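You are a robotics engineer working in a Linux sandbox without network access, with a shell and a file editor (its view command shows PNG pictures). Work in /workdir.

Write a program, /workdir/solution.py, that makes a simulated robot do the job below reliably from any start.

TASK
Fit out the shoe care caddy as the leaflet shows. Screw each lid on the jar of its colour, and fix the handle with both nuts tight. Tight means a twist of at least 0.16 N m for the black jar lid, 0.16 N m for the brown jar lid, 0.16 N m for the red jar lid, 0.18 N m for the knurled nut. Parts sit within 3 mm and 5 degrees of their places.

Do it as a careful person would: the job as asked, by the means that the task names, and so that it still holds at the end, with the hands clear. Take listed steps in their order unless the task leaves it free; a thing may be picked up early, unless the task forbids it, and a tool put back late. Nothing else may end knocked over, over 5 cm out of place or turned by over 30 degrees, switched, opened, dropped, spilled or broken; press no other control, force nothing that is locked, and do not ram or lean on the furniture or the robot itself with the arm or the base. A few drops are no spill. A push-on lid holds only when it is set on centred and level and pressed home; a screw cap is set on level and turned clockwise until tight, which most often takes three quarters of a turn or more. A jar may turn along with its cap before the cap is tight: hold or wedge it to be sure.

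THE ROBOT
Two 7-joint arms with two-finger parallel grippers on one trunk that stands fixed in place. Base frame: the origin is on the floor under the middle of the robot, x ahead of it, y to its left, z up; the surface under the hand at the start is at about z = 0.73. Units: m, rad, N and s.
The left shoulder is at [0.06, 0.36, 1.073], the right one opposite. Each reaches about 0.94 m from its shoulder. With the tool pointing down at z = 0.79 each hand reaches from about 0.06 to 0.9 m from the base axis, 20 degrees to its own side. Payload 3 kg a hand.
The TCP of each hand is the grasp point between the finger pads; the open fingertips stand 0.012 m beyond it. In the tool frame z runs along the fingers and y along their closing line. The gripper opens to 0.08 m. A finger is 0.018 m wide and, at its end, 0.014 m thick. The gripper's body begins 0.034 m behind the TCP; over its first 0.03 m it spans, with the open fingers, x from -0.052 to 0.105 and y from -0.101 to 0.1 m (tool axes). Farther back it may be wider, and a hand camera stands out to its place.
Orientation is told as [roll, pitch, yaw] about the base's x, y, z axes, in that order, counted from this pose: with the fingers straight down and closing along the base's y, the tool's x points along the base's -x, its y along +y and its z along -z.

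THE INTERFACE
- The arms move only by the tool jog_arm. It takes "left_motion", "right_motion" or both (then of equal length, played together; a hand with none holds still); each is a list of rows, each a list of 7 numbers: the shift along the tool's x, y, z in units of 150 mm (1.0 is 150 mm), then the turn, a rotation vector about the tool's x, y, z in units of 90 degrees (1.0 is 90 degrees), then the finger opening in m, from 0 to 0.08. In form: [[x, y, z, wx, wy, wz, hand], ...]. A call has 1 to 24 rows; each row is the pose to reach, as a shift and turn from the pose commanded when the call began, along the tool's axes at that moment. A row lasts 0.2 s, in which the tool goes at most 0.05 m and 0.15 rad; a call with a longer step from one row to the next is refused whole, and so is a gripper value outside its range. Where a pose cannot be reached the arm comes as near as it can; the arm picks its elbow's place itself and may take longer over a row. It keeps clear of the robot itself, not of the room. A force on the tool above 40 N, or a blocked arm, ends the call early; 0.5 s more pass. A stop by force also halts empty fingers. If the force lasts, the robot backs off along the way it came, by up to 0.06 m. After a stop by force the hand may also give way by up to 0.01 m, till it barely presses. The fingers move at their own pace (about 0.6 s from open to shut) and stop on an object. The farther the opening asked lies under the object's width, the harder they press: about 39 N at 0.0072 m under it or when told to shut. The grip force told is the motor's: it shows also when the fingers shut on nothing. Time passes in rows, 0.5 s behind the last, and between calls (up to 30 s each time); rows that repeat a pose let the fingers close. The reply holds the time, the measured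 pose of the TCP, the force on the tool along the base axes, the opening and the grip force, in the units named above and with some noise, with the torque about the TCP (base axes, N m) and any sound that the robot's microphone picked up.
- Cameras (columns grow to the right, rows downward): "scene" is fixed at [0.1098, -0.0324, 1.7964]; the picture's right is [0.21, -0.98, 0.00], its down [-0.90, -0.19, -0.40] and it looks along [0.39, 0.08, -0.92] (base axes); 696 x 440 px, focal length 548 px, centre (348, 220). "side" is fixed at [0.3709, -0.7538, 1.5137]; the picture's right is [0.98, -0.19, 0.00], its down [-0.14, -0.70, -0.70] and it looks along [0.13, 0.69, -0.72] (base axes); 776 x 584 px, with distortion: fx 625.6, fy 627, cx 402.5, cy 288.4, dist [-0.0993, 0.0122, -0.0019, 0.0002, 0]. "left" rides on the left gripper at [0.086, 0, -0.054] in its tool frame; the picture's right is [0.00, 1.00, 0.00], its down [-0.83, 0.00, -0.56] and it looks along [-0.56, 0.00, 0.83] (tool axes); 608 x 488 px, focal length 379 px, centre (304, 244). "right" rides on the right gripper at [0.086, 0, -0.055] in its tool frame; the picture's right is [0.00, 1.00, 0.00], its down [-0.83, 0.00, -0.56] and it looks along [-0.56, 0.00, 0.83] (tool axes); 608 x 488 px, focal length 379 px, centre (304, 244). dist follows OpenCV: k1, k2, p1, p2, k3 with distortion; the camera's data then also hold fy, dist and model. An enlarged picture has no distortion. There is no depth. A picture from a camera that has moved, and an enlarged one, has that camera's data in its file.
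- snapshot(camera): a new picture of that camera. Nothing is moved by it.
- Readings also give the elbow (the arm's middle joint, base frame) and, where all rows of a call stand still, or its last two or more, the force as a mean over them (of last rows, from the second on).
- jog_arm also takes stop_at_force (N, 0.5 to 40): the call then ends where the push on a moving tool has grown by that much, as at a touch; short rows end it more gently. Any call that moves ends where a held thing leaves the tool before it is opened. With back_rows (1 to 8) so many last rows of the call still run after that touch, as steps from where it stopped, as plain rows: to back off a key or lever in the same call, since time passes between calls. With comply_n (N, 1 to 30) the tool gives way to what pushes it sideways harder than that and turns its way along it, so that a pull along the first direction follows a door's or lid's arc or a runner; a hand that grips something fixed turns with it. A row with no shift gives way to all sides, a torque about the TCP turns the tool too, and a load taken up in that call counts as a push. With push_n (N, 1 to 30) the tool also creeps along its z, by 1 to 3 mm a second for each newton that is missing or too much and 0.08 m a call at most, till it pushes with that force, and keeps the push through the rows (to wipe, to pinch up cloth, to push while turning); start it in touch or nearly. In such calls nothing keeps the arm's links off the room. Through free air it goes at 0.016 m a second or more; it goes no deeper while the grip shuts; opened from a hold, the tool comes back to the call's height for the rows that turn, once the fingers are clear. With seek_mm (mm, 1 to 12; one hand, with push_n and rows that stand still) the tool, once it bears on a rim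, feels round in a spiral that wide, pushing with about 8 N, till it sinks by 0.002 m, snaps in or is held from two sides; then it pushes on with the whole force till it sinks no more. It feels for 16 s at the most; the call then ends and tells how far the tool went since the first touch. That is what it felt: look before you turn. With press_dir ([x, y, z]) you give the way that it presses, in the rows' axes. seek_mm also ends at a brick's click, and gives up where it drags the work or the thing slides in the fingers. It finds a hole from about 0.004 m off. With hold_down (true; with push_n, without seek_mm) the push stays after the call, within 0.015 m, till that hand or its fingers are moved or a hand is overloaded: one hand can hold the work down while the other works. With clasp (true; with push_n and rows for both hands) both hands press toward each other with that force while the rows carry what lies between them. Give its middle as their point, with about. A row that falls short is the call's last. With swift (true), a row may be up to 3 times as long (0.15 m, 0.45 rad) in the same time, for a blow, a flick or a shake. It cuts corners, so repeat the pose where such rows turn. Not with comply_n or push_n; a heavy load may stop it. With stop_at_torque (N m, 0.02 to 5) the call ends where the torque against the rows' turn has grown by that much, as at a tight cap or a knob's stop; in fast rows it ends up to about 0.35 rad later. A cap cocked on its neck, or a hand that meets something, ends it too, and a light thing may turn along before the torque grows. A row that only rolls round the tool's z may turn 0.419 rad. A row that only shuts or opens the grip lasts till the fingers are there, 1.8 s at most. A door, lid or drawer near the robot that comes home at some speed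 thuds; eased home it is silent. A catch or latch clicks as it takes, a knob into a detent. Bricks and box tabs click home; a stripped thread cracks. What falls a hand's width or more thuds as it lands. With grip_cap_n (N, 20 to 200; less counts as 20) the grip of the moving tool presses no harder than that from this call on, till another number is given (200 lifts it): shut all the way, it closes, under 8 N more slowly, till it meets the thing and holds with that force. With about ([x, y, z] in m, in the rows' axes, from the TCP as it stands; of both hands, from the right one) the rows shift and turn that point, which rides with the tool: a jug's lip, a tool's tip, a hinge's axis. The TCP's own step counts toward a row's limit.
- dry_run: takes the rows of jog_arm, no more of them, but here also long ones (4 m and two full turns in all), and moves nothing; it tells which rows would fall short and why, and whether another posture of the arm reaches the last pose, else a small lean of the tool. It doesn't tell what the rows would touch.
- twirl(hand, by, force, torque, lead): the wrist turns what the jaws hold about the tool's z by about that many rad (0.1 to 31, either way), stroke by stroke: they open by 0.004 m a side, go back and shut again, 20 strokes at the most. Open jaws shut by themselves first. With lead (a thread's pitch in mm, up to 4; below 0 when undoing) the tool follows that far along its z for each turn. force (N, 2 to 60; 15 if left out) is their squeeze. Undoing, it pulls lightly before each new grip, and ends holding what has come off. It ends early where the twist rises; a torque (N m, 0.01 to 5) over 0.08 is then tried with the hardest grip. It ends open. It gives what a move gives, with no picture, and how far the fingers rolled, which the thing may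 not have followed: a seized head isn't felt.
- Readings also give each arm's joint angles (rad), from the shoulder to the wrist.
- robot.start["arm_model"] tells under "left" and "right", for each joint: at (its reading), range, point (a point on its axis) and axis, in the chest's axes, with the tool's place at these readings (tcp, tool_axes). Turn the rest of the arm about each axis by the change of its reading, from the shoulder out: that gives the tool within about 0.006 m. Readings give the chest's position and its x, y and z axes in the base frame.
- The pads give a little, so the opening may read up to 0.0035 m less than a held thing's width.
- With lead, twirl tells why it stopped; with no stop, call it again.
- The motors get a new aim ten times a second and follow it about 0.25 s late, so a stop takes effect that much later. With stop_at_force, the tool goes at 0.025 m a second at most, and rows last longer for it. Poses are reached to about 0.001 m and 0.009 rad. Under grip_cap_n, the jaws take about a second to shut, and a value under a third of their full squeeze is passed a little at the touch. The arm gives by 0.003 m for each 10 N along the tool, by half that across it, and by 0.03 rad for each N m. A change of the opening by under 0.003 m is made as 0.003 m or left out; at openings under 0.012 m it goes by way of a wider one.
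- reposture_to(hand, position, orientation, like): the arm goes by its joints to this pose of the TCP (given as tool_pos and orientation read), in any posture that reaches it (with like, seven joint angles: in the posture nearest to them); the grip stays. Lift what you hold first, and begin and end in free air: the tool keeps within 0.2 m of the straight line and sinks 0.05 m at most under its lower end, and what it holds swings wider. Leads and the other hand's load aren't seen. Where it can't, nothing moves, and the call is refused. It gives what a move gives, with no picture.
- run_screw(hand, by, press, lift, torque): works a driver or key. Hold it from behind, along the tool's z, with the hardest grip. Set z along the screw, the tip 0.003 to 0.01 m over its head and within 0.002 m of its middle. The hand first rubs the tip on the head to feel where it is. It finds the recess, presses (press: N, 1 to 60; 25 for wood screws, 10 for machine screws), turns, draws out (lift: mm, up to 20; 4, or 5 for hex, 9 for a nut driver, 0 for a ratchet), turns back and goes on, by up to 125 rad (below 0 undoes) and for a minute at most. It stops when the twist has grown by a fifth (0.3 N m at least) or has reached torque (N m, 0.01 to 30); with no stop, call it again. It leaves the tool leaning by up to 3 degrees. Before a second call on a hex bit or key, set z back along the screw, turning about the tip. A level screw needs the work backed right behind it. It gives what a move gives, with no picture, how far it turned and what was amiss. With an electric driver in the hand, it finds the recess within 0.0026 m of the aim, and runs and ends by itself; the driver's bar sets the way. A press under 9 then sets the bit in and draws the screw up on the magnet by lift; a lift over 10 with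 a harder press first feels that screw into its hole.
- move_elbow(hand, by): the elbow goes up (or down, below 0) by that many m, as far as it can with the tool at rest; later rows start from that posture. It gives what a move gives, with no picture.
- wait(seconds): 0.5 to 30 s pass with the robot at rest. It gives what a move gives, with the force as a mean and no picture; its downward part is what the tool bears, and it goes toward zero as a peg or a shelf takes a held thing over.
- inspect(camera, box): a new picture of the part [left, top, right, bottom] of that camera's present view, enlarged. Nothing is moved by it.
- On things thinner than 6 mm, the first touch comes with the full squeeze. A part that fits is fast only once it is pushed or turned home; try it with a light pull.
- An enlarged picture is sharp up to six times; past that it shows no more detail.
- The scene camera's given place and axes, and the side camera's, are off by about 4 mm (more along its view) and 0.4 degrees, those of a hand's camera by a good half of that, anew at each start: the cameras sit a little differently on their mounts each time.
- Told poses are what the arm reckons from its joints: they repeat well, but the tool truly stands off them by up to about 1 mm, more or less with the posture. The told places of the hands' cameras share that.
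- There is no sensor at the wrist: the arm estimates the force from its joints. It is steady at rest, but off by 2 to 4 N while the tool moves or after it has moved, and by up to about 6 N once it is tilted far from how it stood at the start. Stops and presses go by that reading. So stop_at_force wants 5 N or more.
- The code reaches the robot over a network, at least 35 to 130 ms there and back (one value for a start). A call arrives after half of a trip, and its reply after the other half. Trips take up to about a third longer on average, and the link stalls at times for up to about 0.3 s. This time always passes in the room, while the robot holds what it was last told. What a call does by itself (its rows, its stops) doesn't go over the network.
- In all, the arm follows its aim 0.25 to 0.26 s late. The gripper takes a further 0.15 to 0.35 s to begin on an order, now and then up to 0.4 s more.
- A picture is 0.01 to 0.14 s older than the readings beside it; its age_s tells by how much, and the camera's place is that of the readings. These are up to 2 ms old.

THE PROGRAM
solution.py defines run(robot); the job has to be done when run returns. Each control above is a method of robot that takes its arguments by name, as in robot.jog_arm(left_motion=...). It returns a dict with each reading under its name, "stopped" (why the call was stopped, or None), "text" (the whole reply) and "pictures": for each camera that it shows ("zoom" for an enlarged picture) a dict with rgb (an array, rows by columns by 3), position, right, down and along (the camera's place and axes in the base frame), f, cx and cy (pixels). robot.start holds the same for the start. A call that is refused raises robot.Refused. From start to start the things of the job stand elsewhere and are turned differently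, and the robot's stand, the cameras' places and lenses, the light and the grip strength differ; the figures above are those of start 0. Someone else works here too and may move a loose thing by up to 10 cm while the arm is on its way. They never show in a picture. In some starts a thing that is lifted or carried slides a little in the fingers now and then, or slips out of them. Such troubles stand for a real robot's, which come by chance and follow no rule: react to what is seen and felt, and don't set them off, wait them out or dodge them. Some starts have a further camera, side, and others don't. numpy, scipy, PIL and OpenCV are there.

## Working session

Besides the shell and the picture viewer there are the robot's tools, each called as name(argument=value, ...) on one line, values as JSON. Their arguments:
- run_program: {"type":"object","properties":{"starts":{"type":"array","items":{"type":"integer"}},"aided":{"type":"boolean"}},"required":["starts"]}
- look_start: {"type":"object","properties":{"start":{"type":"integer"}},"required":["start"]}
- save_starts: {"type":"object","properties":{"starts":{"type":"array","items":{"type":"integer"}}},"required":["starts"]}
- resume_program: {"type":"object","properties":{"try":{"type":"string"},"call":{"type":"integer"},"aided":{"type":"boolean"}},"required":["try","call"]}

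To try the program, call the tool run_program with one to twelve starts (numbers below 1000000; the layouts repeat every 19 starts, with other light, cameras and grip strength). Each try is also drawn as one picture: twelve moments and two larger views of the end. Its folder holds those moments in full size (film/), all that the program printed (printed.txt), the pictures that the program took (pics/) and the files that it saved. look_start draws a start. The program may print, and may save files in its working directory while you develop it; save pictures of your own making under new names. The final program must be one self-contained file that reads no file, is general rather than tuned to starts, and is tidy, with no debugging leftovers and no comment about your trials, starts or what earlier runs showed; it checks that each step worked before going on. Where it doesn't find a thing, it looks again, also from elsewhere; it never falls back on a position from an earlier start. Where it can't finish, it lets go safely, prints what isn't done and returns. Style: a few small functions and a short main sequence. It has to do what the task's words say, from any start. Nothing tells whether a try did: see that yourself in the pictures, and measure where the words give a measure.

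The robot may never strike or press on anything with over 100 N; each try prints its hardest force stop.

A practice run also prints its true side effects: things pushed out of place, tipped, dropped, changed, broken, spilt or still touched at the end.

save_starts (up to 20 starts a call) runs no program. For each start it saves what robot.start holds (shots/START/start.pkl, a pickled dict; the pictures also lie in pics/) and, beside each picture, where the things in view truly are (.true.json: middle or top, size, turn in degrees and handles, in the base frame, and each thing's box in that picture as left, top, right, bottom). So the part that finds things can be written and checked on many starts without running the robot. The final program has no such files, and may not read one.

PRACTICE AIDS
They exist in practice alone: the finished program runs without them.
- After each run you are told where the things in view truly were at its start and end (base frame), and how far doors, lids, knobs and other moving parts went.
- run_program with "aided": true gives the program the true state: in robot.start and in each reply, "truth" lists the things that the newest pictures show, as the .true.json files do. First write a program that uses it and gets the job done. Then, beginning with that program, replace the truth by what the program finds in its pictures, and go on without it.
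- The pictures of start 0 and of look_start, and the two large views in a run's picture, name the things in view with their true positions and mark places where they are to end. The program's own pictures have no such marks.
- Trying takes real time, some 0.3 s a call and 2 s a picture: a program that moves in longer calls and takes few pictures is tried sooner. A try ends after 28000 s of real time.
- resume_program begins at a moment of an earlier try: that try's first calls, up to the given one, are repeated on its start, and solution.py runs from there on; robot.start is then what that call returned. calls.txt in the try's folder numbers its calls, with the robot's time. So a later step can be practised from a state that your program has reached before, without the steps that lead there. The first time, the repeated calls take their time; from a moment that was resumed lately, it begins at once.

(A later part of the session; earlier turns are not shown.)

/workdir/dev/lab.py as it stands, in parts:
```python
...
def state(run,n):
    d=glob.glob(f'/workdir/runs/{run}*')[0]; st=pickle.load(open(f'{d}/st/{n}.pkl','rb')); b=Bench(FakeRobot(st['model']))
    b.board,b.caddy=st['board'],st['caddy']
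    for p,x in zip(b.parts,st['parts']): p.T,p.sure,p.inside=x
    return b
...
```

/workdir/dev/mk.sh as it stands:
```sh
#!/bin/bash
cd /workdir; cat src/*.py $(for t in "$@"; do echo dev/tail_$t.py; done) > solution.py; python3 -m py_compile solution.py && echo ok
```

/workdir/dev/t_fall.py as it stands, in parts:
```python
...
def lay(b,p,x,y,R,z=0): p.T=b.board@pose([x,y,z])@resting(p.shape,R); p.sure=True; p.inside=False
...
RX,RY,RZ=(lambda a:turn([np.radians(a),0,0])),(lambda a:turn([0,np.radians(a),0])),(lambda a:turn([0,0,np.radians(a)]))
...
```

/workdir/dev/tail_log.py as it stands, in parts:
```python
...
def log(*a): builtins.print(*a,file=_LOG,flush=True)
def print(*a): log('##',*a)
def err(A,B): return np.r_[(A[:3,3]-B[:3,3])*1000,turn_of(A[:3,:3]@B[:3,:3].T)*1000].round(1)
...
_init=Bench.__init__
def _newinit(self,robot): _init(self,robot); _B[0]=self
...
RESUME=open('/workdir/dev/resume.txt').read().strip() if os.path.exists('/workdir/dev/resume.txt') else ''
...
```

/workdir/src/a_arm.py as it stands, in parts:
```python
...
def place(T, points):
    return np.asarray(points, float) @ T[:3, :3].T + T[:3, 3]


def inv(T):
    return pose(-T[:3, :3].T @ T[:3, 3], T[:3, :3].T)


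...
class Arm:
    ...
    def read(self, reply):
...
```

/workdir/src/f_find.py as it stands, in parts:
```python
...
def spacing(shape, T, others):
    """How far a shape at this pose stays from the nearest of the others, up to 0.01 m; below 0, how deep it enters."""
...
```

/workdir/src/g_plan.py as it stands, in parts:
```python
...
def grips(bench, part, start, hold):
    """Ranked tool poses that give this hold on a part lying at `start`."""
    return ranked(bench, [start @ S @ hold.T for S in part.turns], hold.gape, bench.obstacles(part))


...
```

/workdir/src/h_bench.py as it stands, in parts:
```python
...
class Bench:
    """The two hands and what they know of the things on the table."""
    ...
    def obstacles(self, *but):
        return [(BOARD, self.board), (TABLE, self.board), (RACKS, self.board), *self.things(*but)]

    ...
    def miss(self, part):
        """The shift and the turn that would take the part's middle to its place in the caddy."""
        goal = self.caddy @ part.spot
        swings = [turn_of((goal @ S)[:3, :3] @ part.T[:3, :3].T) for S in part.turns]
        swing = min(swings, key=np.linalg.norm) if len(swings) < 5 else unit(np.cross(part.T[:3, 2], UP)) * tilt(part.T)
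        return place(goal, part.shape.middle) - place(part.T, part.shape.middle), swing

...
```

```bash
cd /workdir && cat dev/tail_log.py dev/tail_skip.py dev/lab.py dev/t_fall.py dev/t_surv.py dev/ed.py dev/lg.sh; ls runs
```

```text
# ---- dev logging
import pickle, time, os, traceback, builtins
np.set_printoptions(precision=4,suppress=True,linewidth=220)
_LOG=open('log.txt','w'); _B=[None]; _N=[0]
def log(*a): builtins.print(*a,file=_LOG,flush=True)
def print(*a): log('##',*a)
def err(A,B): return np.r_[(A[:3,3]-B[:3,3])*1000,turn_of(A[:3,:3]@B[:3,:3].T)*1000].round(1)
_NAMES={id(v):k for k,v in list(globals().items()) if isinstance(v,Shape)}
_Q=[0]; _fit=fit
def fit(shape,guess,views,reach,*a,**k):
    T,sh=_fit(shape,guess,views,reach,*a,**k)
    if not _Q[0]: log(f'   fit {_NAMES[id(shape)]} n={len(views)} r={reach*1000:.0f} share={sh:.2f}',err(T,guess))
    return T,sh
_locate=locate
def locate(part,sweep,others,ways,*a):
    _Q[0]=1; t=time.process_time(); r=_locate(part,sweep,others,ways,*a); _Q[0]=0
    log(f'  locate {part.name} ways={len(ways)} {r[0]:.2f}',r[1] is not None and (place(inv(_B[0].board)@r[1],part.shape.middle)*1000).round(),r[1] is not None and r[1][:3,2].round(2),f'{time.process_time()-t:.0f}s'); return r
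_route=route
def route(bench,part):
    t=time.process_time(); w,d=_route(bench,part); Z=pose(bench.board[:3,3],DOWN)
    log(f'== {part.name} {w.hand.side} direct={d} cost={w.cost:.1f} hold={w.hold.cost:.2f} take',err(w.take,Z).round(),'put',err(w.put,Z).round(),f'{time.process_time()-t:.0f}s'); return w,d
class _Robot:
    def __init__(s,r): s.r=r; s.start=r.start; s.Refused=r.Refused
    def __getattr__(s,k):
        def call(**a):
            _N[0]+=1
            try: r=getattr(s.r,k)(**a)
            except s.Refused as e: log('  REFUSED',k,e); raise
            if k=='snapshot': log(f' #{_N[0]} look {a["camera"]}'); return r
            h=a.get('hand') or ('left' if 'left_motion' in a else 'right'); opts={x:y for x,y in a.items() if x in('push_n','stop_at_force','by','seek_mm')}
            snd=[l for l in r['text'].split('\n') if l.startswith(('sound','heard','micro'))]
            log(f' #{_N[0]} {k[:5]} {h[0]} t={r["clock"]:.0f}',(np.array(r[h+'_tool_pos'])*1000).round(1),np.round(r[h+'_orientation'],2),'F',np.round(r[h+'_force']).astype(int),*(['Tz',r[h+'_wrist_torque'][2]] if 'stop_at_torque' in a or k=='twirl' else []),f'op={r[h+"_opening"]*1000:.1f}',opts or '',(r['stopped'] or '')[:110],*snd)
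            return r
        return call
_init=Bench.__init__
def _newinit(self,robot): _init(self,robot); _B[0]=self
Bench.__init__=_newinit
def _save():
    b=_B[0]; os.makedirs('st',exist_ok=True)
    pickle.dump(dict(board=b.board,caddy=b.caddy,hands=[(h.correction,h.wood) for h in b.hands],parts=[(p.T,p.sure,p.inside) for p in b.parts],model=b.robot.start['arm_model']),open(f'st/{_N[0]}.pkl','wb'))
_fit_in=fit_in
def fit_in(bench,part):
    if part.inside and RESUME: return
    _save(); log(f'STATE {_N[0]} {part.name}'); _fit_in(bench,part)
RESUME=open('/workdir/dev/resume.txt').read().strip() if os.path.exists('/workdir/dev/resume.txt') else ''
_run=run
def run(robot):
    t=time.time()
    if RESUME:
        st=pickle.load(open(f'/workdir/runs/{RESUME}','rb')); robot.start.setdefault('arm_model',st['model']); _N[0]=int(os.path.basename(RESUME)[:-4])
        def survey(b):
            b.board,b.caddy=st['board'],st['caddy']
            for h,(c,w) in zip(b.hands,st['hands']): h.correction,h.wood=c,w; h.jaws=min(round(h.opening,3),.08)
            for p,x in zip(b.parts,st['parts']): p.T,p.sure,p.inside=x
        Bench.survey=survey
    try: _run(_Robot(robot))
    except Exception: log(traceback.format_exc()); builtins.print(traceback.format_exc()[-600:])
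    _LOG.close(); L=[l[3:].strip() for l in open('log.txt') if l.startswith('##')]
    builtins.print(f'{time.time()-t:.0f}s;',' | '.join(l.replace(' mm and ','/').replace(' degrees off its place','')[:90] for l in L))
_gaze=gaze
def gaze(b,h,p):
    r=_gaze(b,h,p); log(f'   height {r*1000:.1f}'); return r

def _pack(v): return dict(told=v.told,T=v.T,f=v.f,centre=v.centre,wood=v.wood,jpg=cv2.imencode('.jpg',v.levels[0].clip(0,255).astype(np.uint8),[cv2.IMWRITE_JPEG_QUALITY,97])[1],fing=v.screens[0][1],op=round(2000*v.screens[0][0].solids[0].corners[:,1].max()/-1))
_look_at=Bench.look_at
def _new_look_at(self,x,y,d):
    vs=_look_at(self,x,y,d); _save(); pickle.dump(((x,y,d),[_pack(v) for v in vs]),open(f'st/views_{_N[0]}.pkl','wb')); return vs
Bench.look_at=_new_look_at
_cal=Bench.calibrate
def _new_cal(self,hand):
    vs=_cal(self,hand); os.makedirs('st',exist_ok=True); pickle.dump((None,[_pack(v) for v in vs]),open(f'st/views_{_N[0]}.pkl','wb')); return vs
Bench.calibrate=_new_cal
_nudge=nudge
def nudge(b,p):
    s,w=b.miss(p); print('nudge',(s*1000).round(1),np.degrees(w).round(1)); _nudge(b,p)


# ---- dev: skip a part that is not found or cannot be taken
class Skip(Exception): pass
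def _guard(f):
    def g(*a):
        try: return f(*a)
        except Trouble as e:
            if 'not to be seen' in str(e) or 'no hand can take' in str(e): raise Skip(e)
            raise
    return g
Bench.search=_guard(Bench.search); route=_guard(route)
_fit_in2=fit_in
def fit_in(bench,part):
    try: _fit_in2(bench,part)
    except (Skip,Trouble) as e:
        print('SKIP',part.name,e); back_off(bench)
        if part.shape in (LONG,JAR,BLOCK,HANDLE): raise Trouble('needed')
import glob, json, pickle, os, sys, time
from PIL import Image
for _f in sorted(glob.glob('/workdir/src/*.py')): exec(compile(open(_f).read(),_f,'exec'))
np.set_printoptions(precision=4,suppress=True,linewidth=170)
def loadpic(path):
    path=path[:-4] if path.endswith('.png') else path
    c=json.load(open(path+'.json')); c['rgb']=np.array(Image.open(path+'.png').convert('RGB')); return c
def survey(s):
    d=glob.glob(f'/workdir/runs/0*_start{s}/survey.pkl')
    if not d: return None
    log=pickle.load(open(d[0],'rb'))
    for l in log: l[2]['rgb']=cv2.imdecode(l[2]['rgb'],1)
    return log
def draw(view,items,scale=1.5,gamma=0.7,color=(0,255,255),others=()):
    im=cv2.resize(view.levels[0],None,fx=scale,fy=scale,interpolation=cv2.INTER_CUBIC); im=(255*(np.clip(im,0,255)/255.)**gamma).astype(np.uint8)
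    for shape,T in items:
        i=shape.contour(place(inv(T),view.T[:3,3])); P=place(T,shape.points[i]); P=P[view.shows(P,others)]
        for u,v in (view.pixels(P)+.5)*scale-.5: cv2.circle(im,(int(u*16),int(v*16)),14,color,-1,cv2.LINE_AA,4)
    return im
def tile(ims,cols,out):
    h=max(i.shape[0] for i in ims); w=max(i.shape[1] for i in ims); W=np.zeros((h*((len(ims)+cols-1)//cols),w*cols,3),np.uint8)
    for k,i in enumerate(ims): W[h*(k//cols):h*(k//cols)+i.shape[0],w*(k%cols):w*(k%cols)+i.shape[1]]=i
    Image.fromarray(W).save(out)
def calibrated(s):
    """views of a survey with corrections, caddy pose, truth"""
    f=f'/workdir/dev/cache_{s}.pkl'; log=survey(s)
    if not log: return None
    if not os.path.exists(f):
        ld=[t for t in log[0][-1] if t['name']=='long divider'][0]['centre']; out={}
        for side in ('right','left'):
            vs=[View(l[2],screens=[(fingers(80),l[3])]) for l in log if l[0]==side and l[1]=='caddy']
            T,sh=fit(CADDY,pose([ld[0]+.127,ld[1],.741]),vs,.003,(.01,.01,.004,.004,.004,.03),mount=(.002,.004)); assert sh>.75
            out[side]=(inv(vs[0].told)@vs[0].T,T)
        pickle.dump(out,open(f,'wb'))
    out=pickle.load(open(f,'rb')); vs=[]
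    for l in log:
        v=View(l[2],out[l[0]][0],[(fingers(80),l[3])]); v.side,v.tag=l[0],l[1]; vs.append(v)
    return vs,out['right'][1],log[0][-1]
def unpack(d,board):
    v=View.__new__(View); v.told,v.T,v.f,v.centre,v.wood=d['told'],d['T'],d['f'],d['centre'],d['wood']
    im=cv2.imdecode(d['jpg'],1).astype(np.float32); v.levels=[im]; v.size=np.array(im.shape[1::-1]); v.news=np.ones(im.shape[:2],np.float32)
    v.screens=[(fingers(abs(d['op'])),d['fing']),(RACKS,board)]; return v
class FakeRobot:
    def __init__(s,model):
        s.start=pickle.load(open('/workdir/shots/0/start.pkl','rb')); s.start['arm_model']=model
def state(run,n):
    d=glob.glob(f'/workdir/runs/{run}*')[0]; st=pickle.load(open(f'{d}/st/{n}.pkl','rb')); b=Bench(FakeRobot(st['model']))
    b.board,b.caddy=st['board'],st['caddy']
    for p,x in zip(b.parts,st['parts']): p.T,p.sure,p.inside=x
    return b
def viewsets(run,board):
    d=glob.glob(f'/workdir/runs/{run}*')[0]; out={}
    for f in sorted(glob.glob(d+'/st/views_*.pkl'),key=lambda f:int(f.split('_')[-1][:-4])):
        at,vs=pickle.load(open(f,'rb')); out[int(f.split('_')[-1][:-4])]=(at,[unpack(v,board) for v in vs])
    return out
from lab import *
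def lay(b,p,x,y,R,z=0): p.T=b.board@pose([x,y,z])@resting(p.shape,R); p.sure=True; p.inside=False
def show(tag,b,p):
    t=time.time(); w,step=route(b,p); s=f'{tag}: {step} {time.time()-t:.0f}s'
    if w.hand:
        s+=f' {w.hand.side} cost={w.cost:.1f} width={w.hold.width} lean={np.degrees(np.arccos(-w.take[2,2])):.0f} tipz={(place(w.take,[0,0,TIP])[2]-b.board[2,3])*1000:.1f}'
        if step=='stand': s+=f' putlean={np.degrees(np.arccos(-w.put[2,2])):.0f}'
        if step=='pass':
            t=time.time(); other=[h for h in b.hands if h is not w.hand][0]; o,T=handover(b,p,w.hand,inv(w.hold.T),w.hold.width,endings(b,p,other))
            s+=f' -> {o.cost:.1f} giver z {T[:3,2].round(2)} taker z {o.take[:3,2].round(2)} room {clearance(o.take,o.hold.gape,body(T,w.hold.width+.007))*1000:.0f} {time.time()-t:.0f}s'
    print(s,flush=True)
RX,RY,RZ=(lambda a:turn([np.radians(a),0,0])),(lambda a:turn([0,np.radians(a),0])),(lambda a:turn([0,0,np.radians(a)]))
if __name__=='__main__':
  if sys.argv[1]=='a':
    b=state('028_start44',123); p=b.parts[2]
    for tag,a in dict(board=(-.12,0,RZ(20)@RX(90)),board2=(-.11,-.15,RZ(70)@RX(90)),caddy=(-.031,-.02,RZ(90)@RX(90),.008),caddyend=(-.031,-.09,RZ(90)@RX(90),.008),lean=(-.04,-.05,RZ(90)@RX(50),.008),back=(.035,-.04,RZ(90)@RX(90),.008),end=(-.12,0,RZ(20)@RY(90))).items():
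        lay(b,p,*a); show('short '+tag,b,p)
    b=state('028_start44',70); p=b.parts[0]
    for tag,a in dict(board=(-.11,0,RY(90),.013),caddy=(-.025,0,RY(90),.008),caddy2=(-.025,0,RY(-90),.008),lean=(-.045,0,RY(-50),.008),top=(0,0,RZ(40)@RY(90),.04)).items():
        lay(b,p,*a); show('long '+tag,b,p)
  else:
    b=state('028_start44',191); p=b.parts[5]
    for tag,a in dict(side=(-.12,0,RZ(20)@RX(90)),side2=(-.12,.0,RZ(110)@RX(90)),upside=(-.12,0,RX(180))).items():
        lay(b,p,*a); show('jar '+tag,b,p)
    b=state('028_start44',538); p=b.parts[8]
    lay(b,p,-.12,0,RX(180)); show('lid upside',b,p)
    b=state('028_start44',1027); p=b.parts[14]
    lay(b,p,-.12,0,RZ(30)@RX(85)); show('dauber lying',b,p)
    b=state('028_start44',1189); p=b.parts[18]
    lay(b,p,-.12,0,RX(180)); show('nut upside',b,p)
    for a in (0,90,180,270): lay(b,p,-.232,.306,RZ(a)@RY(-47),-.011); show(f'nut tilted {a}',b,p)
    b=state('028_start44',945); p=b.parts[11]
    lay(b,p,-.125,0,RY(90)); show('brush side',b,p)
from t_find4 import *
class R: pass
for s in map(int,sys.argv[1:]):
    vs,C,truth=load2(s); t=time.time(); b=Bench.__new__(Bench); b.parts=kit(); b.board=b.caddy=C; sweep=b.sweep(vs); out=[]
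    for p in sorted(b.parts,key=lambda p:-p.shape.radius):
        t0=time.time(); share,T=locate(p,sweep,b.things(p),[np.eye(3)],3,6)
        if T is None: out.append(p.name+' NONE'); continue
        p.T=T if share>.4 else None
        d=[np.linalg.norm(place(T,p.shape.middle)-x['centre']) for x in truth if tname(p)(x['name'])]
        out.append(''.join(w[:2] for w in p.name.split())+f" {share*100:.0f}"+('?' if not d else '' if min(d)<.004 else f'({min(d)*1000:.0f})')+(f't{np.degrees(np.arccos(T[2,2])):.0f}' if T[2,2]<.99 else '')+('FLIP' if p.shape is LONG and T[0,0]<0 else '')+(f'[{time.time()-t0:.0f}s]' if time.time()-t0>4 else ''))
    print(s,round(time.time()-t),'; '.join(out),flush=True)
    pickle.dump((C,[p.T for p in b.parts]),open(f'/tmp/found_{s}.pkl','wb'))
def sub(p,a,b,n=1):
    p='/workdir/src/'+p; s=open(p).read(); assert a in s,(p,a); open(p,'w').write(s.replace(a,b) if n==0 else s.replace(a,b,n))
def between(p,a,b,new):
    p='/workdir/src/'+p; s=open(p).read(); i=s.index(a); j=s.index(b,i) if b else len(s); open(p,'w').write(s[:i]+new+s[j:])
#!/bin/bash
# lg.sh RUN 'state pattern' nlines
awk "/$2/{p=1} p" /workdir/runs/$1*/log.txt | grep -v "look \(right\|left\)" | sed -e 's/jog_a //; s/stopped in row/row/; s/(\(right\|left\) hand)//; s/; the commanded.*//; s/  */ /g' -e "s/{'stop_at_force': \([0-9]*\)}/sf\1/; s/the force on the tool changed.*/TOUCH/" | cut -c1-${4:-170} | head -${3:-60}
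002_start0
003_start0
004_start0
005_start0
005_start1
005_start10
005_start5
006_start0
006_start1
006_start2
006_start3
006_start4
006_start5
006_start6
006_start7
006_start8
006_start9
007_start0
008_start0
009_start1
009_start2
009_start3
009_start4
009_start5
009_start6
009_start7
009_start8
009_start9
010_start10
010_start11
010_start12
010_start13
010_start14
010_start15
010_start16
010_start17
010_start18
010_start4
010_start8
011_start0
012_start0
013_start0
014_start0
015_start0
016_start0
017_start0
018_start0
019_start0
020_start0
021_start23
022_start20
022_start26
022_start29
022_start30
022_start31
022_start32
022_start37
023_start30
024_start38
024_start40
025_start38
025_start40
026_start38
027_start38
028_start41
028_start42
028_start43
028_start44
```

View /workdir/start0/pics/000_scene.png

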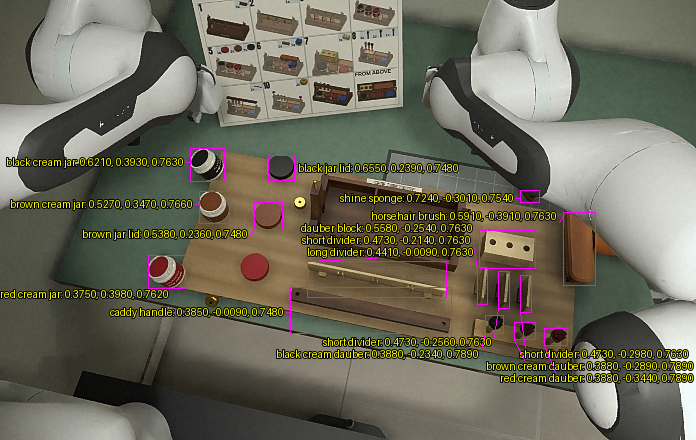

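```bash
cd /workdir && ls runs/028_start43 runs/028_start43/film | head -50; cat dev/pics.py
```

```text
runs/028_start43:
calls.txt
film
film.png
log.txt
pics
printed.txt
solution.py
st

runs/028_start43/film:
00_0s.png
01_76s.png
02_265s.png
03_505s.png
04_947s.png
05_1292s.png
06_1957s.png
07_2668s.png
08_3279s.png
09_3826s.png
10_4700s.png
11_5356s.png
import sys,glob,re,numpy as np,cv2
from PIL import Image
# usage: pics.py RUN cols scale call...  (pictures of the given snapshot calls, by log numbering)
run=glob.glob(f'/workdir/runs/{sys.argv[1]}*')[0]; cols=int(sys.argv[2]); sc=float(sys.argv[3])
looks=[int(m.group(1)) for l in open(run+'/log.txt') for m in [re.match(r' #(\d+) look',l)] if m]
files=sorted(glob.glob(run+'/pics/*.png'),key=lambda f:int(f.split('/')[-1].split('_')[0]))[-len(looks):]
ims=[]
for c in sys.argv[4:]:
    f=files[looks.index(int(c))]; im=np.array(Image.open(f).convert('RGB')); im=(255*(im/255.)**0.7).astype(np.uint8)
    im=cv2.resize(im,None,fx=sc,fy=sc,interpolation=cv2.INTER_AREA if sc<1 else cv2.INTER_CUBIC); cv2.putText(im,c,(5,20),0,0.6,(255,255,0),2); ims.append(im)
h,w=ims[0].shape[:2]; W=np.zeros((h*((len(ims)+cols-1)//cols),w*cols,3),np.uint8)
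for k,i in enumerate(ims): W[h*(k//cols):h*(k//cols)+h,w*(k%cols):w*(k%cols)+w]=i
Image.fromarray(W).save('/tmp/p.png')
```

```bash
cd /workdir && python3 - <<'E'
s=open('dev/tail_log.py').read()
a=s.index("    log(f'== {part.name} {w.hand.side}"); b=s.index('\n',a)
s=s[:a]+"    log(f'== {part.name} {w.hand and w.hand.side} {d} cost={w.cost:.1f}',*([f'hold={w.hold.cost:.2f} w={w.hold.width} take',err(w.take,Z).round(),'put',w.put is not None and err(w.put,Z).round()] if w.hand else []),f'{time.process_time()-t:.0f}s'); return w,d"+s[b:]
s=s.replace("    if part.inside and RESUME: return\n","    if part.inside and RESUME and not bench.reviewed: return\n")
s=s.replace("def _newinit(self,robot): _init(self,robot); _B[0]=self","def _newinit(self,robot): _init(self,robot); _B[0]=self; self.reviewed=False")
s+='''_review=Bench.review
def _new_review(self):
    log('REVIEW'); _review(self); self.reviewed=True
    for p in self.parts:
        if p.inside: log('   review',p.name,(self.miss(p)[0]*1000).round(1),np.degrees(self.miss(p)[1]).round(1))
Bench.review=_new_review
'''
open('dev/tail_log.py','w').write(s)
s=open('dev/t_surv.py').read().replace("[np.eye(3)],3,6)","[np.eye(3)],3)"); open('dev/t_surv.py','w').write(s)
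E
dev/mk.sh log; cd dev; cat > /tmp/t.py <<'E'
from t_fall import *
b=state('028_start44',123); p=b.parts[2]
for q in b.parts: print(q.name, None if q.T is None else (place(inv(b.board)@q.T,q.shape.middle)*1000).round(), q.inside)
for a in [(-.12,0,RZ(20)@RX(90)),(-.11,-.15,RZ(70)@RX(90)),(-.031,-.09,RZ(90)@RX(90),.008)]:
    lay(b,p,*a); print(spacing(p.shape,p.T,b.obstacles(p)[2:]))
    o=[(h,t) for h in p.spare for t in [grips(b,p,p.T,h)] if t]; print(len(o),[(h.width,round(t[0][0],1)) for h,t in o][:20])
b=state('028_start44',70); p=b.parts[0]
for a in [(-.11,0,RY(90),.013),(-.025,0,RY(90),.008),(-.045,0,RY(-50),.008)]:
    lay(b,p,*a); print(spacing(p.shape,p.T,b.obstacles(p)[2:]))
    o=[(h,t) for h in p.spare for t in [grips(b,p,p.T,h)] if t]; print(len(o),[(h.width,round(t[0][0],1)) for h,t in o][:20])
E
PYTHONPATH=. python3 /tmp/t.py
```

```text
okTraceback (most recent call last):
  File "/tmp/t.py", line 1, in <module>
    from t_fall import *
  File "/workdir/dev/t_fall.py", line 1, in <module>
    from lab import *
  File "/workdir/dev/lab.py", line 3, in <module>
    for _f in sorted(glob.glob('/workdir/src/*.py')): exec(compile(open(_f).read(),_f,'exec'))
                                                      ~~~~^^^^^^^^^^^^^^^^^^^^^^^^^^^^^^^^^^^^
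  File "/workdir/src/a_arm.py", line 7, in <module>
    import cv2
ModuleNotFoundError: No module named 'cv2'
```

```bash
cd /workdir/dev; echo $PYTHONPATH; PYTHONPATH=.:$PYTHONPATH python3 /tmp/t.py
```

```text
long divider [ 4. -1. 30.] True
short divider [-27.  68.  30.] True
short divider [ -94. -248.   22.] False
short divider [235. 421.  29.] False
black jar [ 71. 329.  25.] False
brown jar [-19. 387.  25.] False
red jar [-106.  329.   25.] False
black lid [121. 174.   3.] False
brown lid [-38. 236.   7.] False
red lid [-129.  237.    7.] False
sponge [145.  18.  12.] False
brush [   6. -353.   23.] False
dauber block [  57. -261.   22.] False
black dauber [-179. -226.   48.] False
brown dauber [-179. -281.   49.] False
red dauber [-179. -336.   48.] False
handle [-183.   -1.    7.] False
nut [-139.  169.    7.] False
nut [-215.  303.    7.] False
0.01
8 [(0.044, np.float64(0.8)), (0.044, np.float64(0.8)), (0.044, np.float64(0.8)), (0.044, np.float64(0.8)), (0.044, np.float64(0.8)), (0.044, np.float64(0.8)), (0.044, np.float64(0.8)), (0.044, np.float64(0.8))]
0.0030631778162364814
12 [(0.063, np.float64(1.9)), (0.063, np.float64(1.9)), (0.063, np.float64(1.9)), (0.063, np.float64(1.9)), (0.044, np.float64(3.2)), (0.044, np.float64(3.2)), (0.044, np.float64(3.2)), (0.044, np.float64(3.2)), (0.044, np.float64(7.1)), (0.044, np.float64(7.1)), (0.044, np.float64(7.1)), (0.044, np.float64(7.1))]
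0.00010129236771782082
0 []
-5.0306980803327406e-17
0 []
5.377642775528102e-17
0 []
-0.0013451693233892856
0 []
```

```bash
cd /workdir; python3 -m pyflakes solution.py 2>&1 | head; python3 - <<'E'
import ast,builtins,symtable
src=open('solution.py').read(); t=symtable.symtable(src,'s','exec'); g={s.get_name() for s in t.get_symbols() if s.is_assigned() or s.is_imported() or s.is_namespace()}
def walk(t):
    for s in t.get_symbols():
        if s.is_global() and s.get_name() not in g and not hasattr(builtins,s.get_name()): print(t.get_name(),s.get_name())
    for c in t.get_children(): walk(c)
walk(t)
E
ls dev/resume.txt
```

```text
python3.13: No module named pyflakes
ls: cannot access 'dev/resume.txt': No such file or directory
```

run_program(starts=[57,58])

```text
start 57: the program ran to its end; ended at 1719 s after 859 calls; force stops 0; side effects: none; picture: runs/029_start57/film.png
truly, at the start (base frame, m): long divider middle [0.441, -0.009, 0.763], turned -90.0 degrees; short divider middle [0.473, -0.214, 0.763], turned -90.0 degrees; short divider middle [0.473, -0.256, 0.763], turned -90.0 degrees; short divider middle [0.473, -0.298, 0.763], turned -90.0 degrees; black cream jar middle [0.621, 0.393, 0.763], turned 10.0 degrees; black cream dauber middle [0.388, -0.234, 0.789], turned -90.0 degrees; brown cream jar middle [0.527, 0.347, 0.766], turned -124.0 degrees; brown cream dauber middle [0.388, -0.289, 0.789], turned -90.0 degrees; red cream jar middle [0.375, 0.398, 0.762], turned -29.0 degrees; red cream dauber middle [0.388, -0.344, 0.789], turned -90.0 degrees; dauber block middle [0.558, -0.254, 0.763], turned -90.0 degrees; shine sponge middle [0.724, -0.301, 0.754], turned 131.0 degrees; horsehair brush middle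 [0.591, -0.391, 0.763], turned -175.0 degrees; caddy handle middle [0.385, -0.009, 0.748], turned -90.0 degrees; black jar lid middle [0.655, 0.239, 0.748], turned -113.0 degrees; brown jar lid middle [0.538, 0.236, 0.748], turned -90.0 degrees
truly, at the end (base frame, m): long divider middle [0.568, -0.013, 0.771], turned -90.0 degrees; short divider middle [0.535, -0.081, 0.771], turned -90.0 degrees; short divider middle [0.536, 0.057, 0.771], turned -90.0 degrees; short divider middle [0.536, -0.012, 0.771], turned -90.0 degrees; black cream jar middle [0.536, 0.092, 0.774], turned -119.0 degrees; black cream dauber middle [0.602, 0.107, 0.809], turned -88.0 degrees; brown cream jar middle [0.537, 0.022, 0.774], turned 11.0 degrees; brown cream dauber middle [0.601, 0.074, 0.809], turned -68.0 degrees; red cream jar middle [0.536, -0.047, 0.774], turned -12.0 degrees; red cream dauber middle [0.6, 0.041, 0.809], turned -58.0 degrees; dauber block middle [0.601, 0.074, 0.771], turned -91.0 degrees; shine sponge middle [0.535, -0.116, 0.773], turned 180.0 degrees; horsehair brush middle [0.6, -0.065, 0.771], turned -90.0 degrees; caddy handle middle [0.567, -0.012, 0.866], turned -90.0 degrees; black jar lid middle [0.536, 0.092, 0.795], turned -48.0 degrees; brown jar lid middle [0.537, 0.022, 0.795], turned -96.0 degrees
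1554s; long divider: 0.5/0.1 | short divider: 1.1/0.1 | short divider: 0.6/0.4 | short divider: 1.2/0.2 | black jar: 0.8/0.0 | brown jar: 0.3/0.0 | red jar: 0.4/0.0 | black lid: 0.8/0.0 | brown lid: 1.4/0.0 | red lid: 0.6/0.0 | sponge: 0.3/0.1 | brush: 0.6/0.2 | dauber block: 0.7/0.2 | black dauber: 1.1/0.0 | brown dauber: 0.4/0.0 | red dauber: 1.2/0.0 | handle: 0.6/0.1 | nut: 0.9/0.0 | nut: 0.5/0.0

start 58: the program ran to its end; ended at 1750 s after 890 calls; force stops 0; side effects: none; picture: runs/029_start58/film.png
truly, at the start (base frame, m): long divider middle [0.441, -0.059, 0.763], turned -90.0 degrees; short divider middle [0.473, -0.264, 0.763], turned -90.0 degrees; short divider middle [0.473, -0.306, 0.763], turned -90.0 degrees; short divider middle [0.473, -0.348, 0.763], turned -90.0 degrees; black cream jar middle [0.63, 0.348, 0.761], turned -96.0 degrees; black cream dauber middle [0.388, -0.284, 0.789], turned -90.0 degrees; brown cream jar middle [0.538, 0.286, 0.766], turned -90.0 degrees; brown cream dauber middle [0.388, -0.339, 0.789], turned -90.0 degrees; red cream jar middle [0.436, 0.271, 0.766], turned -80.0 degrees; red cream dauber middle [0.388, -0.394, 0.789], turned -90.0 degrees; dauber block middle [0.558, -0.304, 0.763], turned -90.0 degrees; shine sponge middle [0.701, -0.068, 0.76], turned 63.0 degrees; horsehair brush middle [0.573, -0.411, 0.763], turned 0.0 degrees; caddy handle middle [0.385, -0.059, 0.748], turned -90.0 degrees; black jar lid middle [0.667, 0.205, 0.748], turned -173.0 degrees; brown jar lid middle [0.528, 0.159, 0.748], turned -105.0 degrees
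truly, at the end (base frame, m): long divider middle [0.567, -0.06, 0.771], turned -91.0 degrees; short divider middle [0.536, 0.009, 0.771], turned -90.0 degrees; short divider middle [0.535, -0.06, 0.771], turned -90.0 degrees; short divider middle [0.534, -0.129, 0.771], turned -90.0 degrees; black cream jar middle [0.536, 0.045, 0.774], turned 82.0 degrees; black cream dauber middle [0.601, 0.058, 0.809], turned -60.0 degrees; brown cream jar middle [0.535, -0.025, 0.774], turned -108.0 degrees; brown cream dauber middle [0.599, 0.024, 0.809], turned -66.0 degrees; red cream jar middle [0.535, -0.093, 0.774], turned -24.0 degrees; red cream dauber middle [0.6, -0.009, 0.809], turned -47.0 degrees; dauber block middle [0.6, 0.024, 0.771], turned -91.0 degrees; shine sponge middle [0.535, -0.163, 0.773], turned 177.0 degrees; horsehair brush middle [0.599, -0.113, 0.771], turned 90.0 degrees; caddy handle middle [0.565, -0.06, 0.866], turned -91.0 degrees; black jar lid middle [0.536, 0.045, 0.795], turned 178.0 degrees; brown jar lid middle [0.535, -0.025, 0.795], turned 102.0 degrees
1499s; long divider: 0.6/0.2 | short divider: 1.5/0.2 | short divider: 0.7/0.4 | short divider: 1.2/0.7 | black jar: 0.8/0.0 | brown jar: 0.3/0.0 | red jar: 0.9/0.0 | black lid: 0.8/0.0 | brown lid: 0.4/0.0 | red lid: 0.5/0.0 | nudge [-1.   2.5  0.1] [ 0.1 -0.   1. ] | nudge [-0.9  1.7 -0. ] [ 0.1 -0.   1. ] | sponge: 1.4/1.8 | brush: 0.5/0.1 | dauber block: 1.2/0.2 | black dauber: 1.4/0.0 | brown dauber: 1.3/0.0 | red dauber: 1.4/0.0 | handle: 0.8/0.1 | nut: 0.7/0.0 | nut: 0.8/0.0
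```

View /workdir/runs/029_start57/film.png

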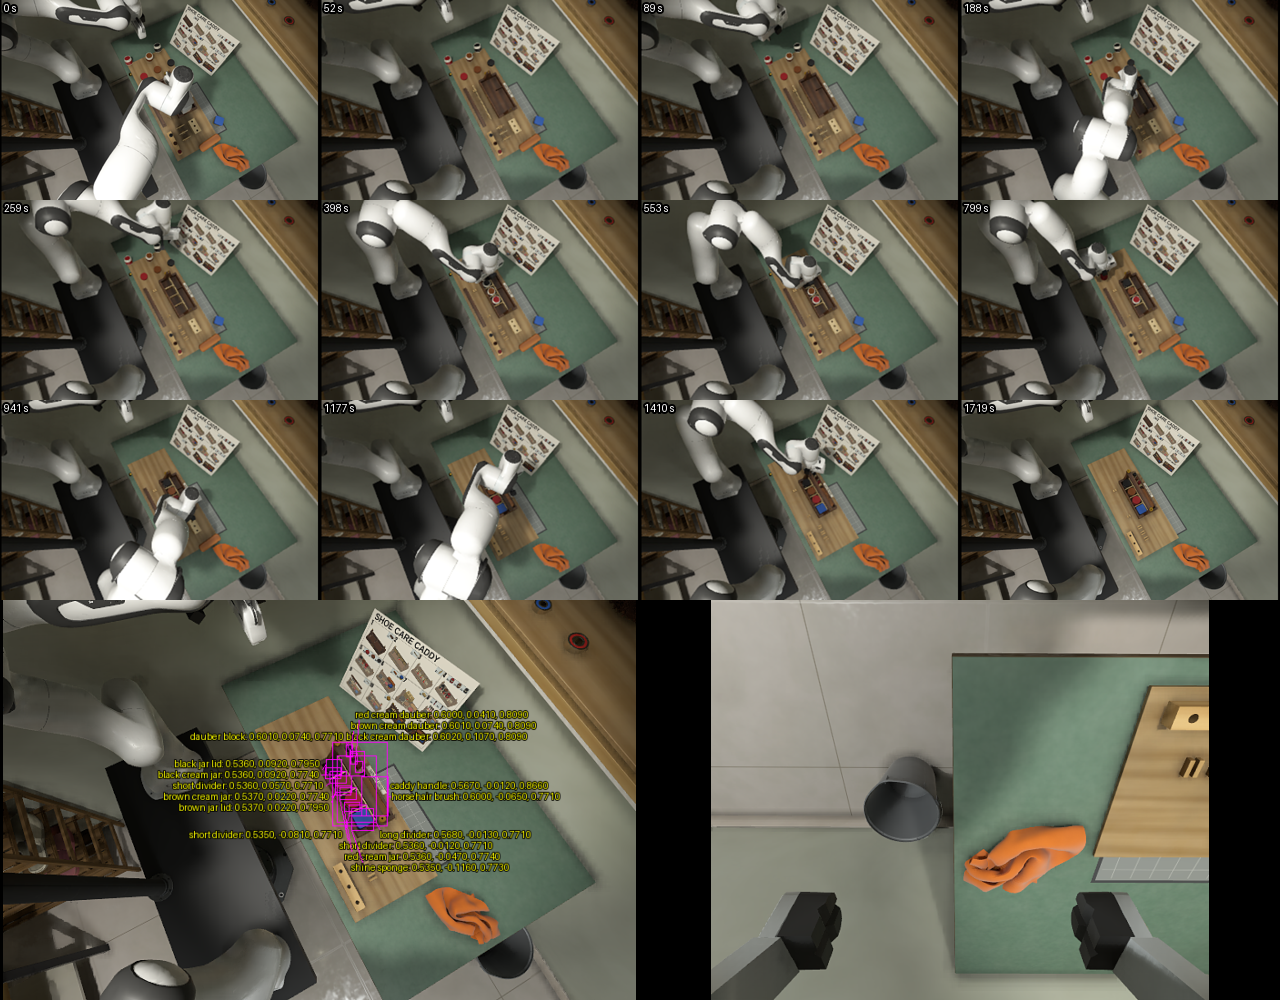

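```bash
cd /workdir; cat runs/029_start57/printed.txt | tail -20 | cut -c1-600; dev/lg.sh 029_start57 'STATE.*black lid' 110 150
```

```text
1554s; long divider: 0.5/0.1 | short divider: 1.1/0.1 | short divider: 0.6/0.4 | short divider: 1.2/0.2 | black jar: 0.8/0.0 | brown jar: 0.3/0.0 | red jar: 0.4/0.0 | black lid: 0.8/0.0 | brown lid: 1.4/0.0 | red lid: 0.6/0.0 | sponge: 0.3/0.1 | brush: 0.6/0.2 | dauber block: 0.7/0.2 | black dauber: 1.1/0.0 | brown dauber: 0.4/0.0 | red dauber: 1.2/0.0 | handle: 0.6/0.1 | nut: 0.9/0.0 | nut: 0.5/0.0
STATE 260 black lid
== black lid left insert cost=6.5 hold=0.00 w=0.055 take [ 87. 249. 19. 1. 21. -1141.] put [ -31. 103. 70. -3. -0. -1392.] 1s
 #261 l t=383 [537.3 -43.7 970. ] [-0. -0. 2.36] F [0 1 0] op=68.9 
 #262 repos l t=386 [657.5 238.7 969.8] [-0. 0.02 -1.14] F [ 0 0 -1] op=68.9 
 #263 l t=388 [657. 238.9 879.9] [-0.01 0.02 -1.14] F [-1 2 1] op=68.9 
 #265 l t=389 [655.5 239.6 820.1] [-0.01 0.02 -1.14] F [-1 1 -1] op=68.9 
 fit LID n=2 r=6 share=0.82 [ 0.4 -1.3 0.1 -0.5 -0.2 10.1]
 fit LID n=2 r=6 share=0.83 [ 0.5 -1.5 -0.1 -9.7 -3.7 -11.6]
 #267 l t=390 [655.2 238.9 785.6] [ 0. -0. -1.13] F [-1 2 2] op=68.9 
 #268 l t=392 [654. 239.5 759.6] [ 0. -0. -1.13] F [-1 1 0] op=68.9 sf8 
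 #269 l t=394 [653.9 239.3 759.5] [ 0. -0. -1.14] F [0 1 0] op=54.9 
 fit LID n=1 r=2 share=0.82 [-0.2 -1. -0.3 1.2 -0.4 0. ]
 fit LID n=1 r=6 share=0.82 [-0.1 -1.1 -0.4 2.1 0.9 0. ]
 #271 l t=398 [536.9 96.2 919.7] [ 0. -0. -1.4] F [-2 2 1] op=54.9 
 #273 l t=400 [536.8 95.5 835.1] [ 0. -0. -1.4] F [-1 1 0] op=54.9 
 fit LID n=1 r=2 share=0.71 [ 0. -0. -0. 0.7 -0.6 -0. ]
 fit LID n=1 r=6 share=0.72 [-0. -0. -0. 3.3 -2.3 -0.2]
 fit CADDY n=2 r=2 share=0.81 [ 0.1 -0.2 -0.1 0.3 0.4 -1.1]
 #275 l t=401 [536.7 95.5 834. ] [ 0. -0. -1.4] F [-1 1 0] op=54.9 
 #276 l t=402 [537.4 94.9 821.5] [-0.01 0. -1.39] F [-1 2 1] op=54.9 
 #277 l t=403 [537.7 96. 821.4] [ 0. -0. -1.4] F [-1 2 2] op=54.9 
 #278 l t=404 [537.2 95.1 821.6] [ 0. -0. -1.4] F [-1 2 1] op=54.9 
 #279 l t=406 [537.3 95.1 811.7] [ 0. -0. -1.4] F [-3 3 7] op=54.9 sf10 
 #280 l t=408 [537.3 95.1 811.6] [ 0. -0. -1.4] F [-1 2 0] op=61.9 
 #281 l t=409 [537.3 94.8 810.4] [ 0. -0. -1.4] F [-1 2 1] op=61.9 
 #282 l t=411 [536.5 95.4 811.7] [ 0. -0. -1.44] F [-1 2 1] op=61.9 
 fit CADDY n=1 r=2 share=0.81 [ 0.1 -0. -0. -0.4 -0.6 -0.3]
 fit LID n=1 r=4 share=0.81 [ 0.1 -0. 0.2 0. 0. 0. ]
 fit LID n=1 r=6 share=0.82 [0.1 0. 0.3 0.8 0.6 0. ]
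 height 5.7
 #284 l t=413 [537.3 94.5 814.5] [-0. 0. -1.45] F [-4 2 8] op=54.6 
 #285 l t=415 [537.1 94.4 814.2] [-0. 0. -1.97] F [0 2 9] Tz 0.08 op=54.6 
 #286 l t=418 [537.3 95.1 813.8] [-0. -0. -1.46] F [0 2 0] op=62.6 
 #287 l t=420 [537.3 95.1 813.7] [-0. -0. -1.46] F [-2 3 7] op=54.9 
 #288 l t=422 [537.1 95.1 813.3] [ 0. -0. -1.96] F [-2 2 8] Tz 0.07 op=54.9 
 #289 l t=425 [537.2 95.4 813. ] [-0.01 -0. -1.45] F [-2 1 2] op=62.6 
 #290 l t=427 [537.2 95.3 812.9] [-0.01 -0. -1.46] F [-4 1 8] op=54.6 
 #291 l t=429 [537.1 95. 812.6] [-0. -0. -1.96] F [-2 2 9] Tz -0.05 op=54.6 
 #292 l t=432 [536.7 95.2 812.8] [-0.01 0. -1.45] F [-2 1 0] op=62.6 
 fit CADDY n=1 r=2 share=0.79 [ 0.4 -0.2 -0.1 -0.2 -0.5 -0.1]
 fit LID n=1 r=4 share=0.81 [-0.5 -0.2 0. -0.2 0. 0. ]
 fit LID n=1 r=6 share=0.81 [-0.5 -0.3 0. -0.7 0. 0. ]
 height 4.9
 #294 l t=434 [537.5 94.9 812.7] [-0.01 0. -1.45] F [-4 2 7] op=54.6 
 #295 l t=436 [537.4 94.7 812.5] [-0. -0. -1.96] F [-1 1 6] Tz 0.0 op=54.6 
 #296 l t=439 [537.4 95.2 812.5] [-0.01 -0. -1.46] F [-1 2 1] op=62.6 
 #297 l t=441 [537.5 95.1 812.4] [-0.01 -0. -1.46] F [-3 3 8] op=54.9 
 #298 l t=443 [537.7 95. 812.2] [-0. -0. -1.96] F [0 2 7] Tz -0.03 op=54.9 
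 #299 l t=445 [537.1 95.5 812.2] [-0. 0. -1.46] F [-1 1 1] op=63.0 
 #300 l t=448 [538. 95. 812.] [-0. 0. -1.46] F [-3 3 7] op=54.6 
 #301 l t=450 [537.9 94.7 811.7] [ 0. -0. -1.96] F [2 0 7] Tz 0.01 op=54.6 
 #302 l t=452 [537. 95.1 811.6] [-0. 0. -1.45] F [-1 1 0] op=62.6 
 fit CADDY n=1 r=2 share=0.77 [-0.2 0.2 0.2 0.3 -0.4 0.1]
 fit LID n=1 r=4 share=0.79 [-0.8 -0.8 0. -0.1 0.2 -0. ]
 fit LID n=1 r=6 share=0.79 [-0.8 -0.9 -0.1 -1.9 0.9 -0. ]
 height 3.7
 #304 l t=454 [537. 94.7 811.5] [-0.01 0. -1.46] F [-4 0 4] op=54.9 
 #305 l t=456 [536.9 94.8 811.2] [-0. -0. -1.96] F [-2 1 9] Tz 0.07 op=54.9 
 #306 l t=459 [537. 95.7 811.3] [-0. -0. -1.45] F [-2 1 0] op=62.6 
 #307 l t=461 [537.1 95.6 811.3] [-0. -0. -1.45] F [-3 2 4] op=54.9 
 #308 l t=463 [537.2 95.4 811. ] [-0. 0. -1.96] F [0 2 8] Tz 0.08 op=54.9 
 #309 l t=466 [537.2 95.3 811.5] [-0. -0. -1.45] F [-1 2 0] op=63.0 
 #310 l t=468 [537.4 95.3 811.4] [-0.01 -0. -1.45] F [-3 4 6] op=54.6 
 #311 l t=470 [537. 95.3 811. ] [-0.01 -0. -1.96] F [-2 2 8] Tz 0.08 op=54.6 
 #312 l t=473 [537.4 95.5 811. ] [-0.01 0. -1.46] F [-1 1 0] op=62.6 
 fit CADDY n=1 r=2 share=0.78 [ 0.2 -0. 0. -0. -0.4 -0. ]
 fit LID n=1 r=4 share=0.78 [-0.9 0.5 0. 0.1 -0.1 0. ]
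 fit LID n=1 r=6 share=0.78 [-0.9 0.6 0. 1.1 -0.3 0. ]
 height 2.7
 #314 l t=475 [537.7 95. 810.8] [-0.01 0. -1.46] F [-5 4 13] op=54.6 
 #315 l t=478 [537.6 95. 810.4] [ 0. -0.01 -1.96] F [-3 1 17] Tz 0.26 op=54.6 
 #316 l t=480 [537. 95.1 810.6] [-0.01 0. -1.46] F [-1 2 0] op=62.6 
 #317 l t=483 [537.2 94.9 810.5] [-0.01 0. -1.46] F [-5 4 13] op=54.9 
 #318 l t=484 [537.4 95. 810.1] [ 0. -0. -1.96] F [-1 2 17] Tz 0.01 op=54.9 
 #319 l t=487 [537.5 95.5 810.5] [-0.01 0. -1.45] F [-1 0 1] op=62.6 
 #320 l t=490 [537.6 95.2 810.2] [-0. 0. -1.45] F [-5 2 14] op=54.6 
 #321 l t=491 [537.6 95. 809.8] [ 0. 0. -1.96] F [-2 3 17] Tz 0.13 op=54.6 
 #322 l t=494 [537.4 94.9 810. ] [-0.01 0. -1.45] F [0 0 0] op=62.6 
 fit CADDY n=1 r=2 share=0.78 [-0.1 -0.1 -0.2 -0. -0.5 -0.4]
 fit LID n=1 r=4 share=0.75 [-1. 0.1 -0.2 0.2 -0.2 0. ]
 fit LID n=1 r=6 share=0.75 [-1. -0.1 -0.3 -0.6 -1.9 0. ]
 height 1.7
 #324 l t=497 [537.2 94.9 809.8] [-0. -0. -1.45] F [-5 3 13] op=54.6 
 #325 l t=499 [537.3 94.8 809.4] [ 0. -0. -1.96] F [-3 2 20] Tz -0.05 op=54.6 
 #326 l t=502 [536.9 94.7 809.8] [-0.01 -0. -1.46] F [-1 2 1] op=62.6 
 #327 l t=504 [537.3 94.9 809.5] [-0.01 -0. -1.46] F [-5 5 16] op=54.6 
 #328 l t=506 [536.9 94.9 809. ] [ 0. 0. -1.97] F [-2 3 18] Tz 0.11 op=54.6 
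 #329 l t=508 [536.9 94.7 809.3] [-0. -0. -1.46] F [0 2 0] op=62.6 
 #330 l t=511 [537.2 94.5 809.1] [-0. -0. -1.46] F [-4 4 13] op=54.9 
 #331 l t=512 [537.1 94.4 808.9] [ 0. -0. -1.96] F [-4 1 18] Tz -0.05 op=54.9 
 #332 l t=515 [537.8 95.2 809.6] [-0.01 -0. -1.46] F [-2 1 1] op=62.6 
 fit CADDY n=1 r=2 share=0.76 [ 0.1 -0. 0.2 0. 0.1 0.3]
 fit LID n=1 r=4 share=0.74 [-1. 0.1 0.1 -0. -0.4 -0. ]
 fit LID n=1 r=6 share=0.75 [-1. 0. 0.1 -0.2 -5.4 -0. ]
 height 0.6
 #334 l t=518 [537.6 94.2 809.6] [-0.01 -0. -1.46] F [-6 4 15] op=54.6 
 #335 l t=520 [537.4 94.4 808.9] [ 0. -0. -1.96] F [-3 1 17] Tz 0.1 op=54.6 
 #336 l t=522 [537.4 95. 809.7] [-0. -0. -1.46] F [-1 1 2] op=62.6 
 #337 l t=525 [538. 94.8 809.4] [-0. -0. -1.46] F [-5 3 16] op=54.6 
 #338 l t=527 [537.4 94.9 808.4] [ 0. -0. -1.96] F [-2 2 15] Tz 0.05 op=54.6 
 #339 l t=530 [536.7 95. 810. ] [-0.01 0. -1.45] F [-2 0 1] op=62.6 
 #340 l t=532 [537.4 94.6 809.2] [-0. 0. -1.45] F [-6 3 16] op=54.9 
 #341 l t=534 [536.9 94.6 807.8] [-0. 0. -1.96] F [-4 3 16] Tz 0.12 op=54.9 
 #342 l t=537 [537. 94.4 809.7] [-0. 0. -1.45] F [-1 2 -1] op=63.0 
 fit CADDY n=1 r=2 share=0.77 [-0.1 0.2 -0.1 0. -0.4 -0.5]
 fit LID n=1 r=4 share=0.82 [-1.2 1.1 -0.2 0.3 -0.1 -0. ]
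 fit LID n=1 r=6 share=0.82 [-1.2 1.1 -0.2 1.1 -1.3 -0. ]
 height -0.1
 #344 l t=540 [537.6 94.6 809.1] [-0. -0. -1.46] F [-5 4 13] op=54.6 
 #345 l t=542 [538. 93.8 807.7] [ 0.01 0. -1.96] F [-1 2 0] Tz -0.02 op=54.6 row 6 : the torque grew by the amount asked
```

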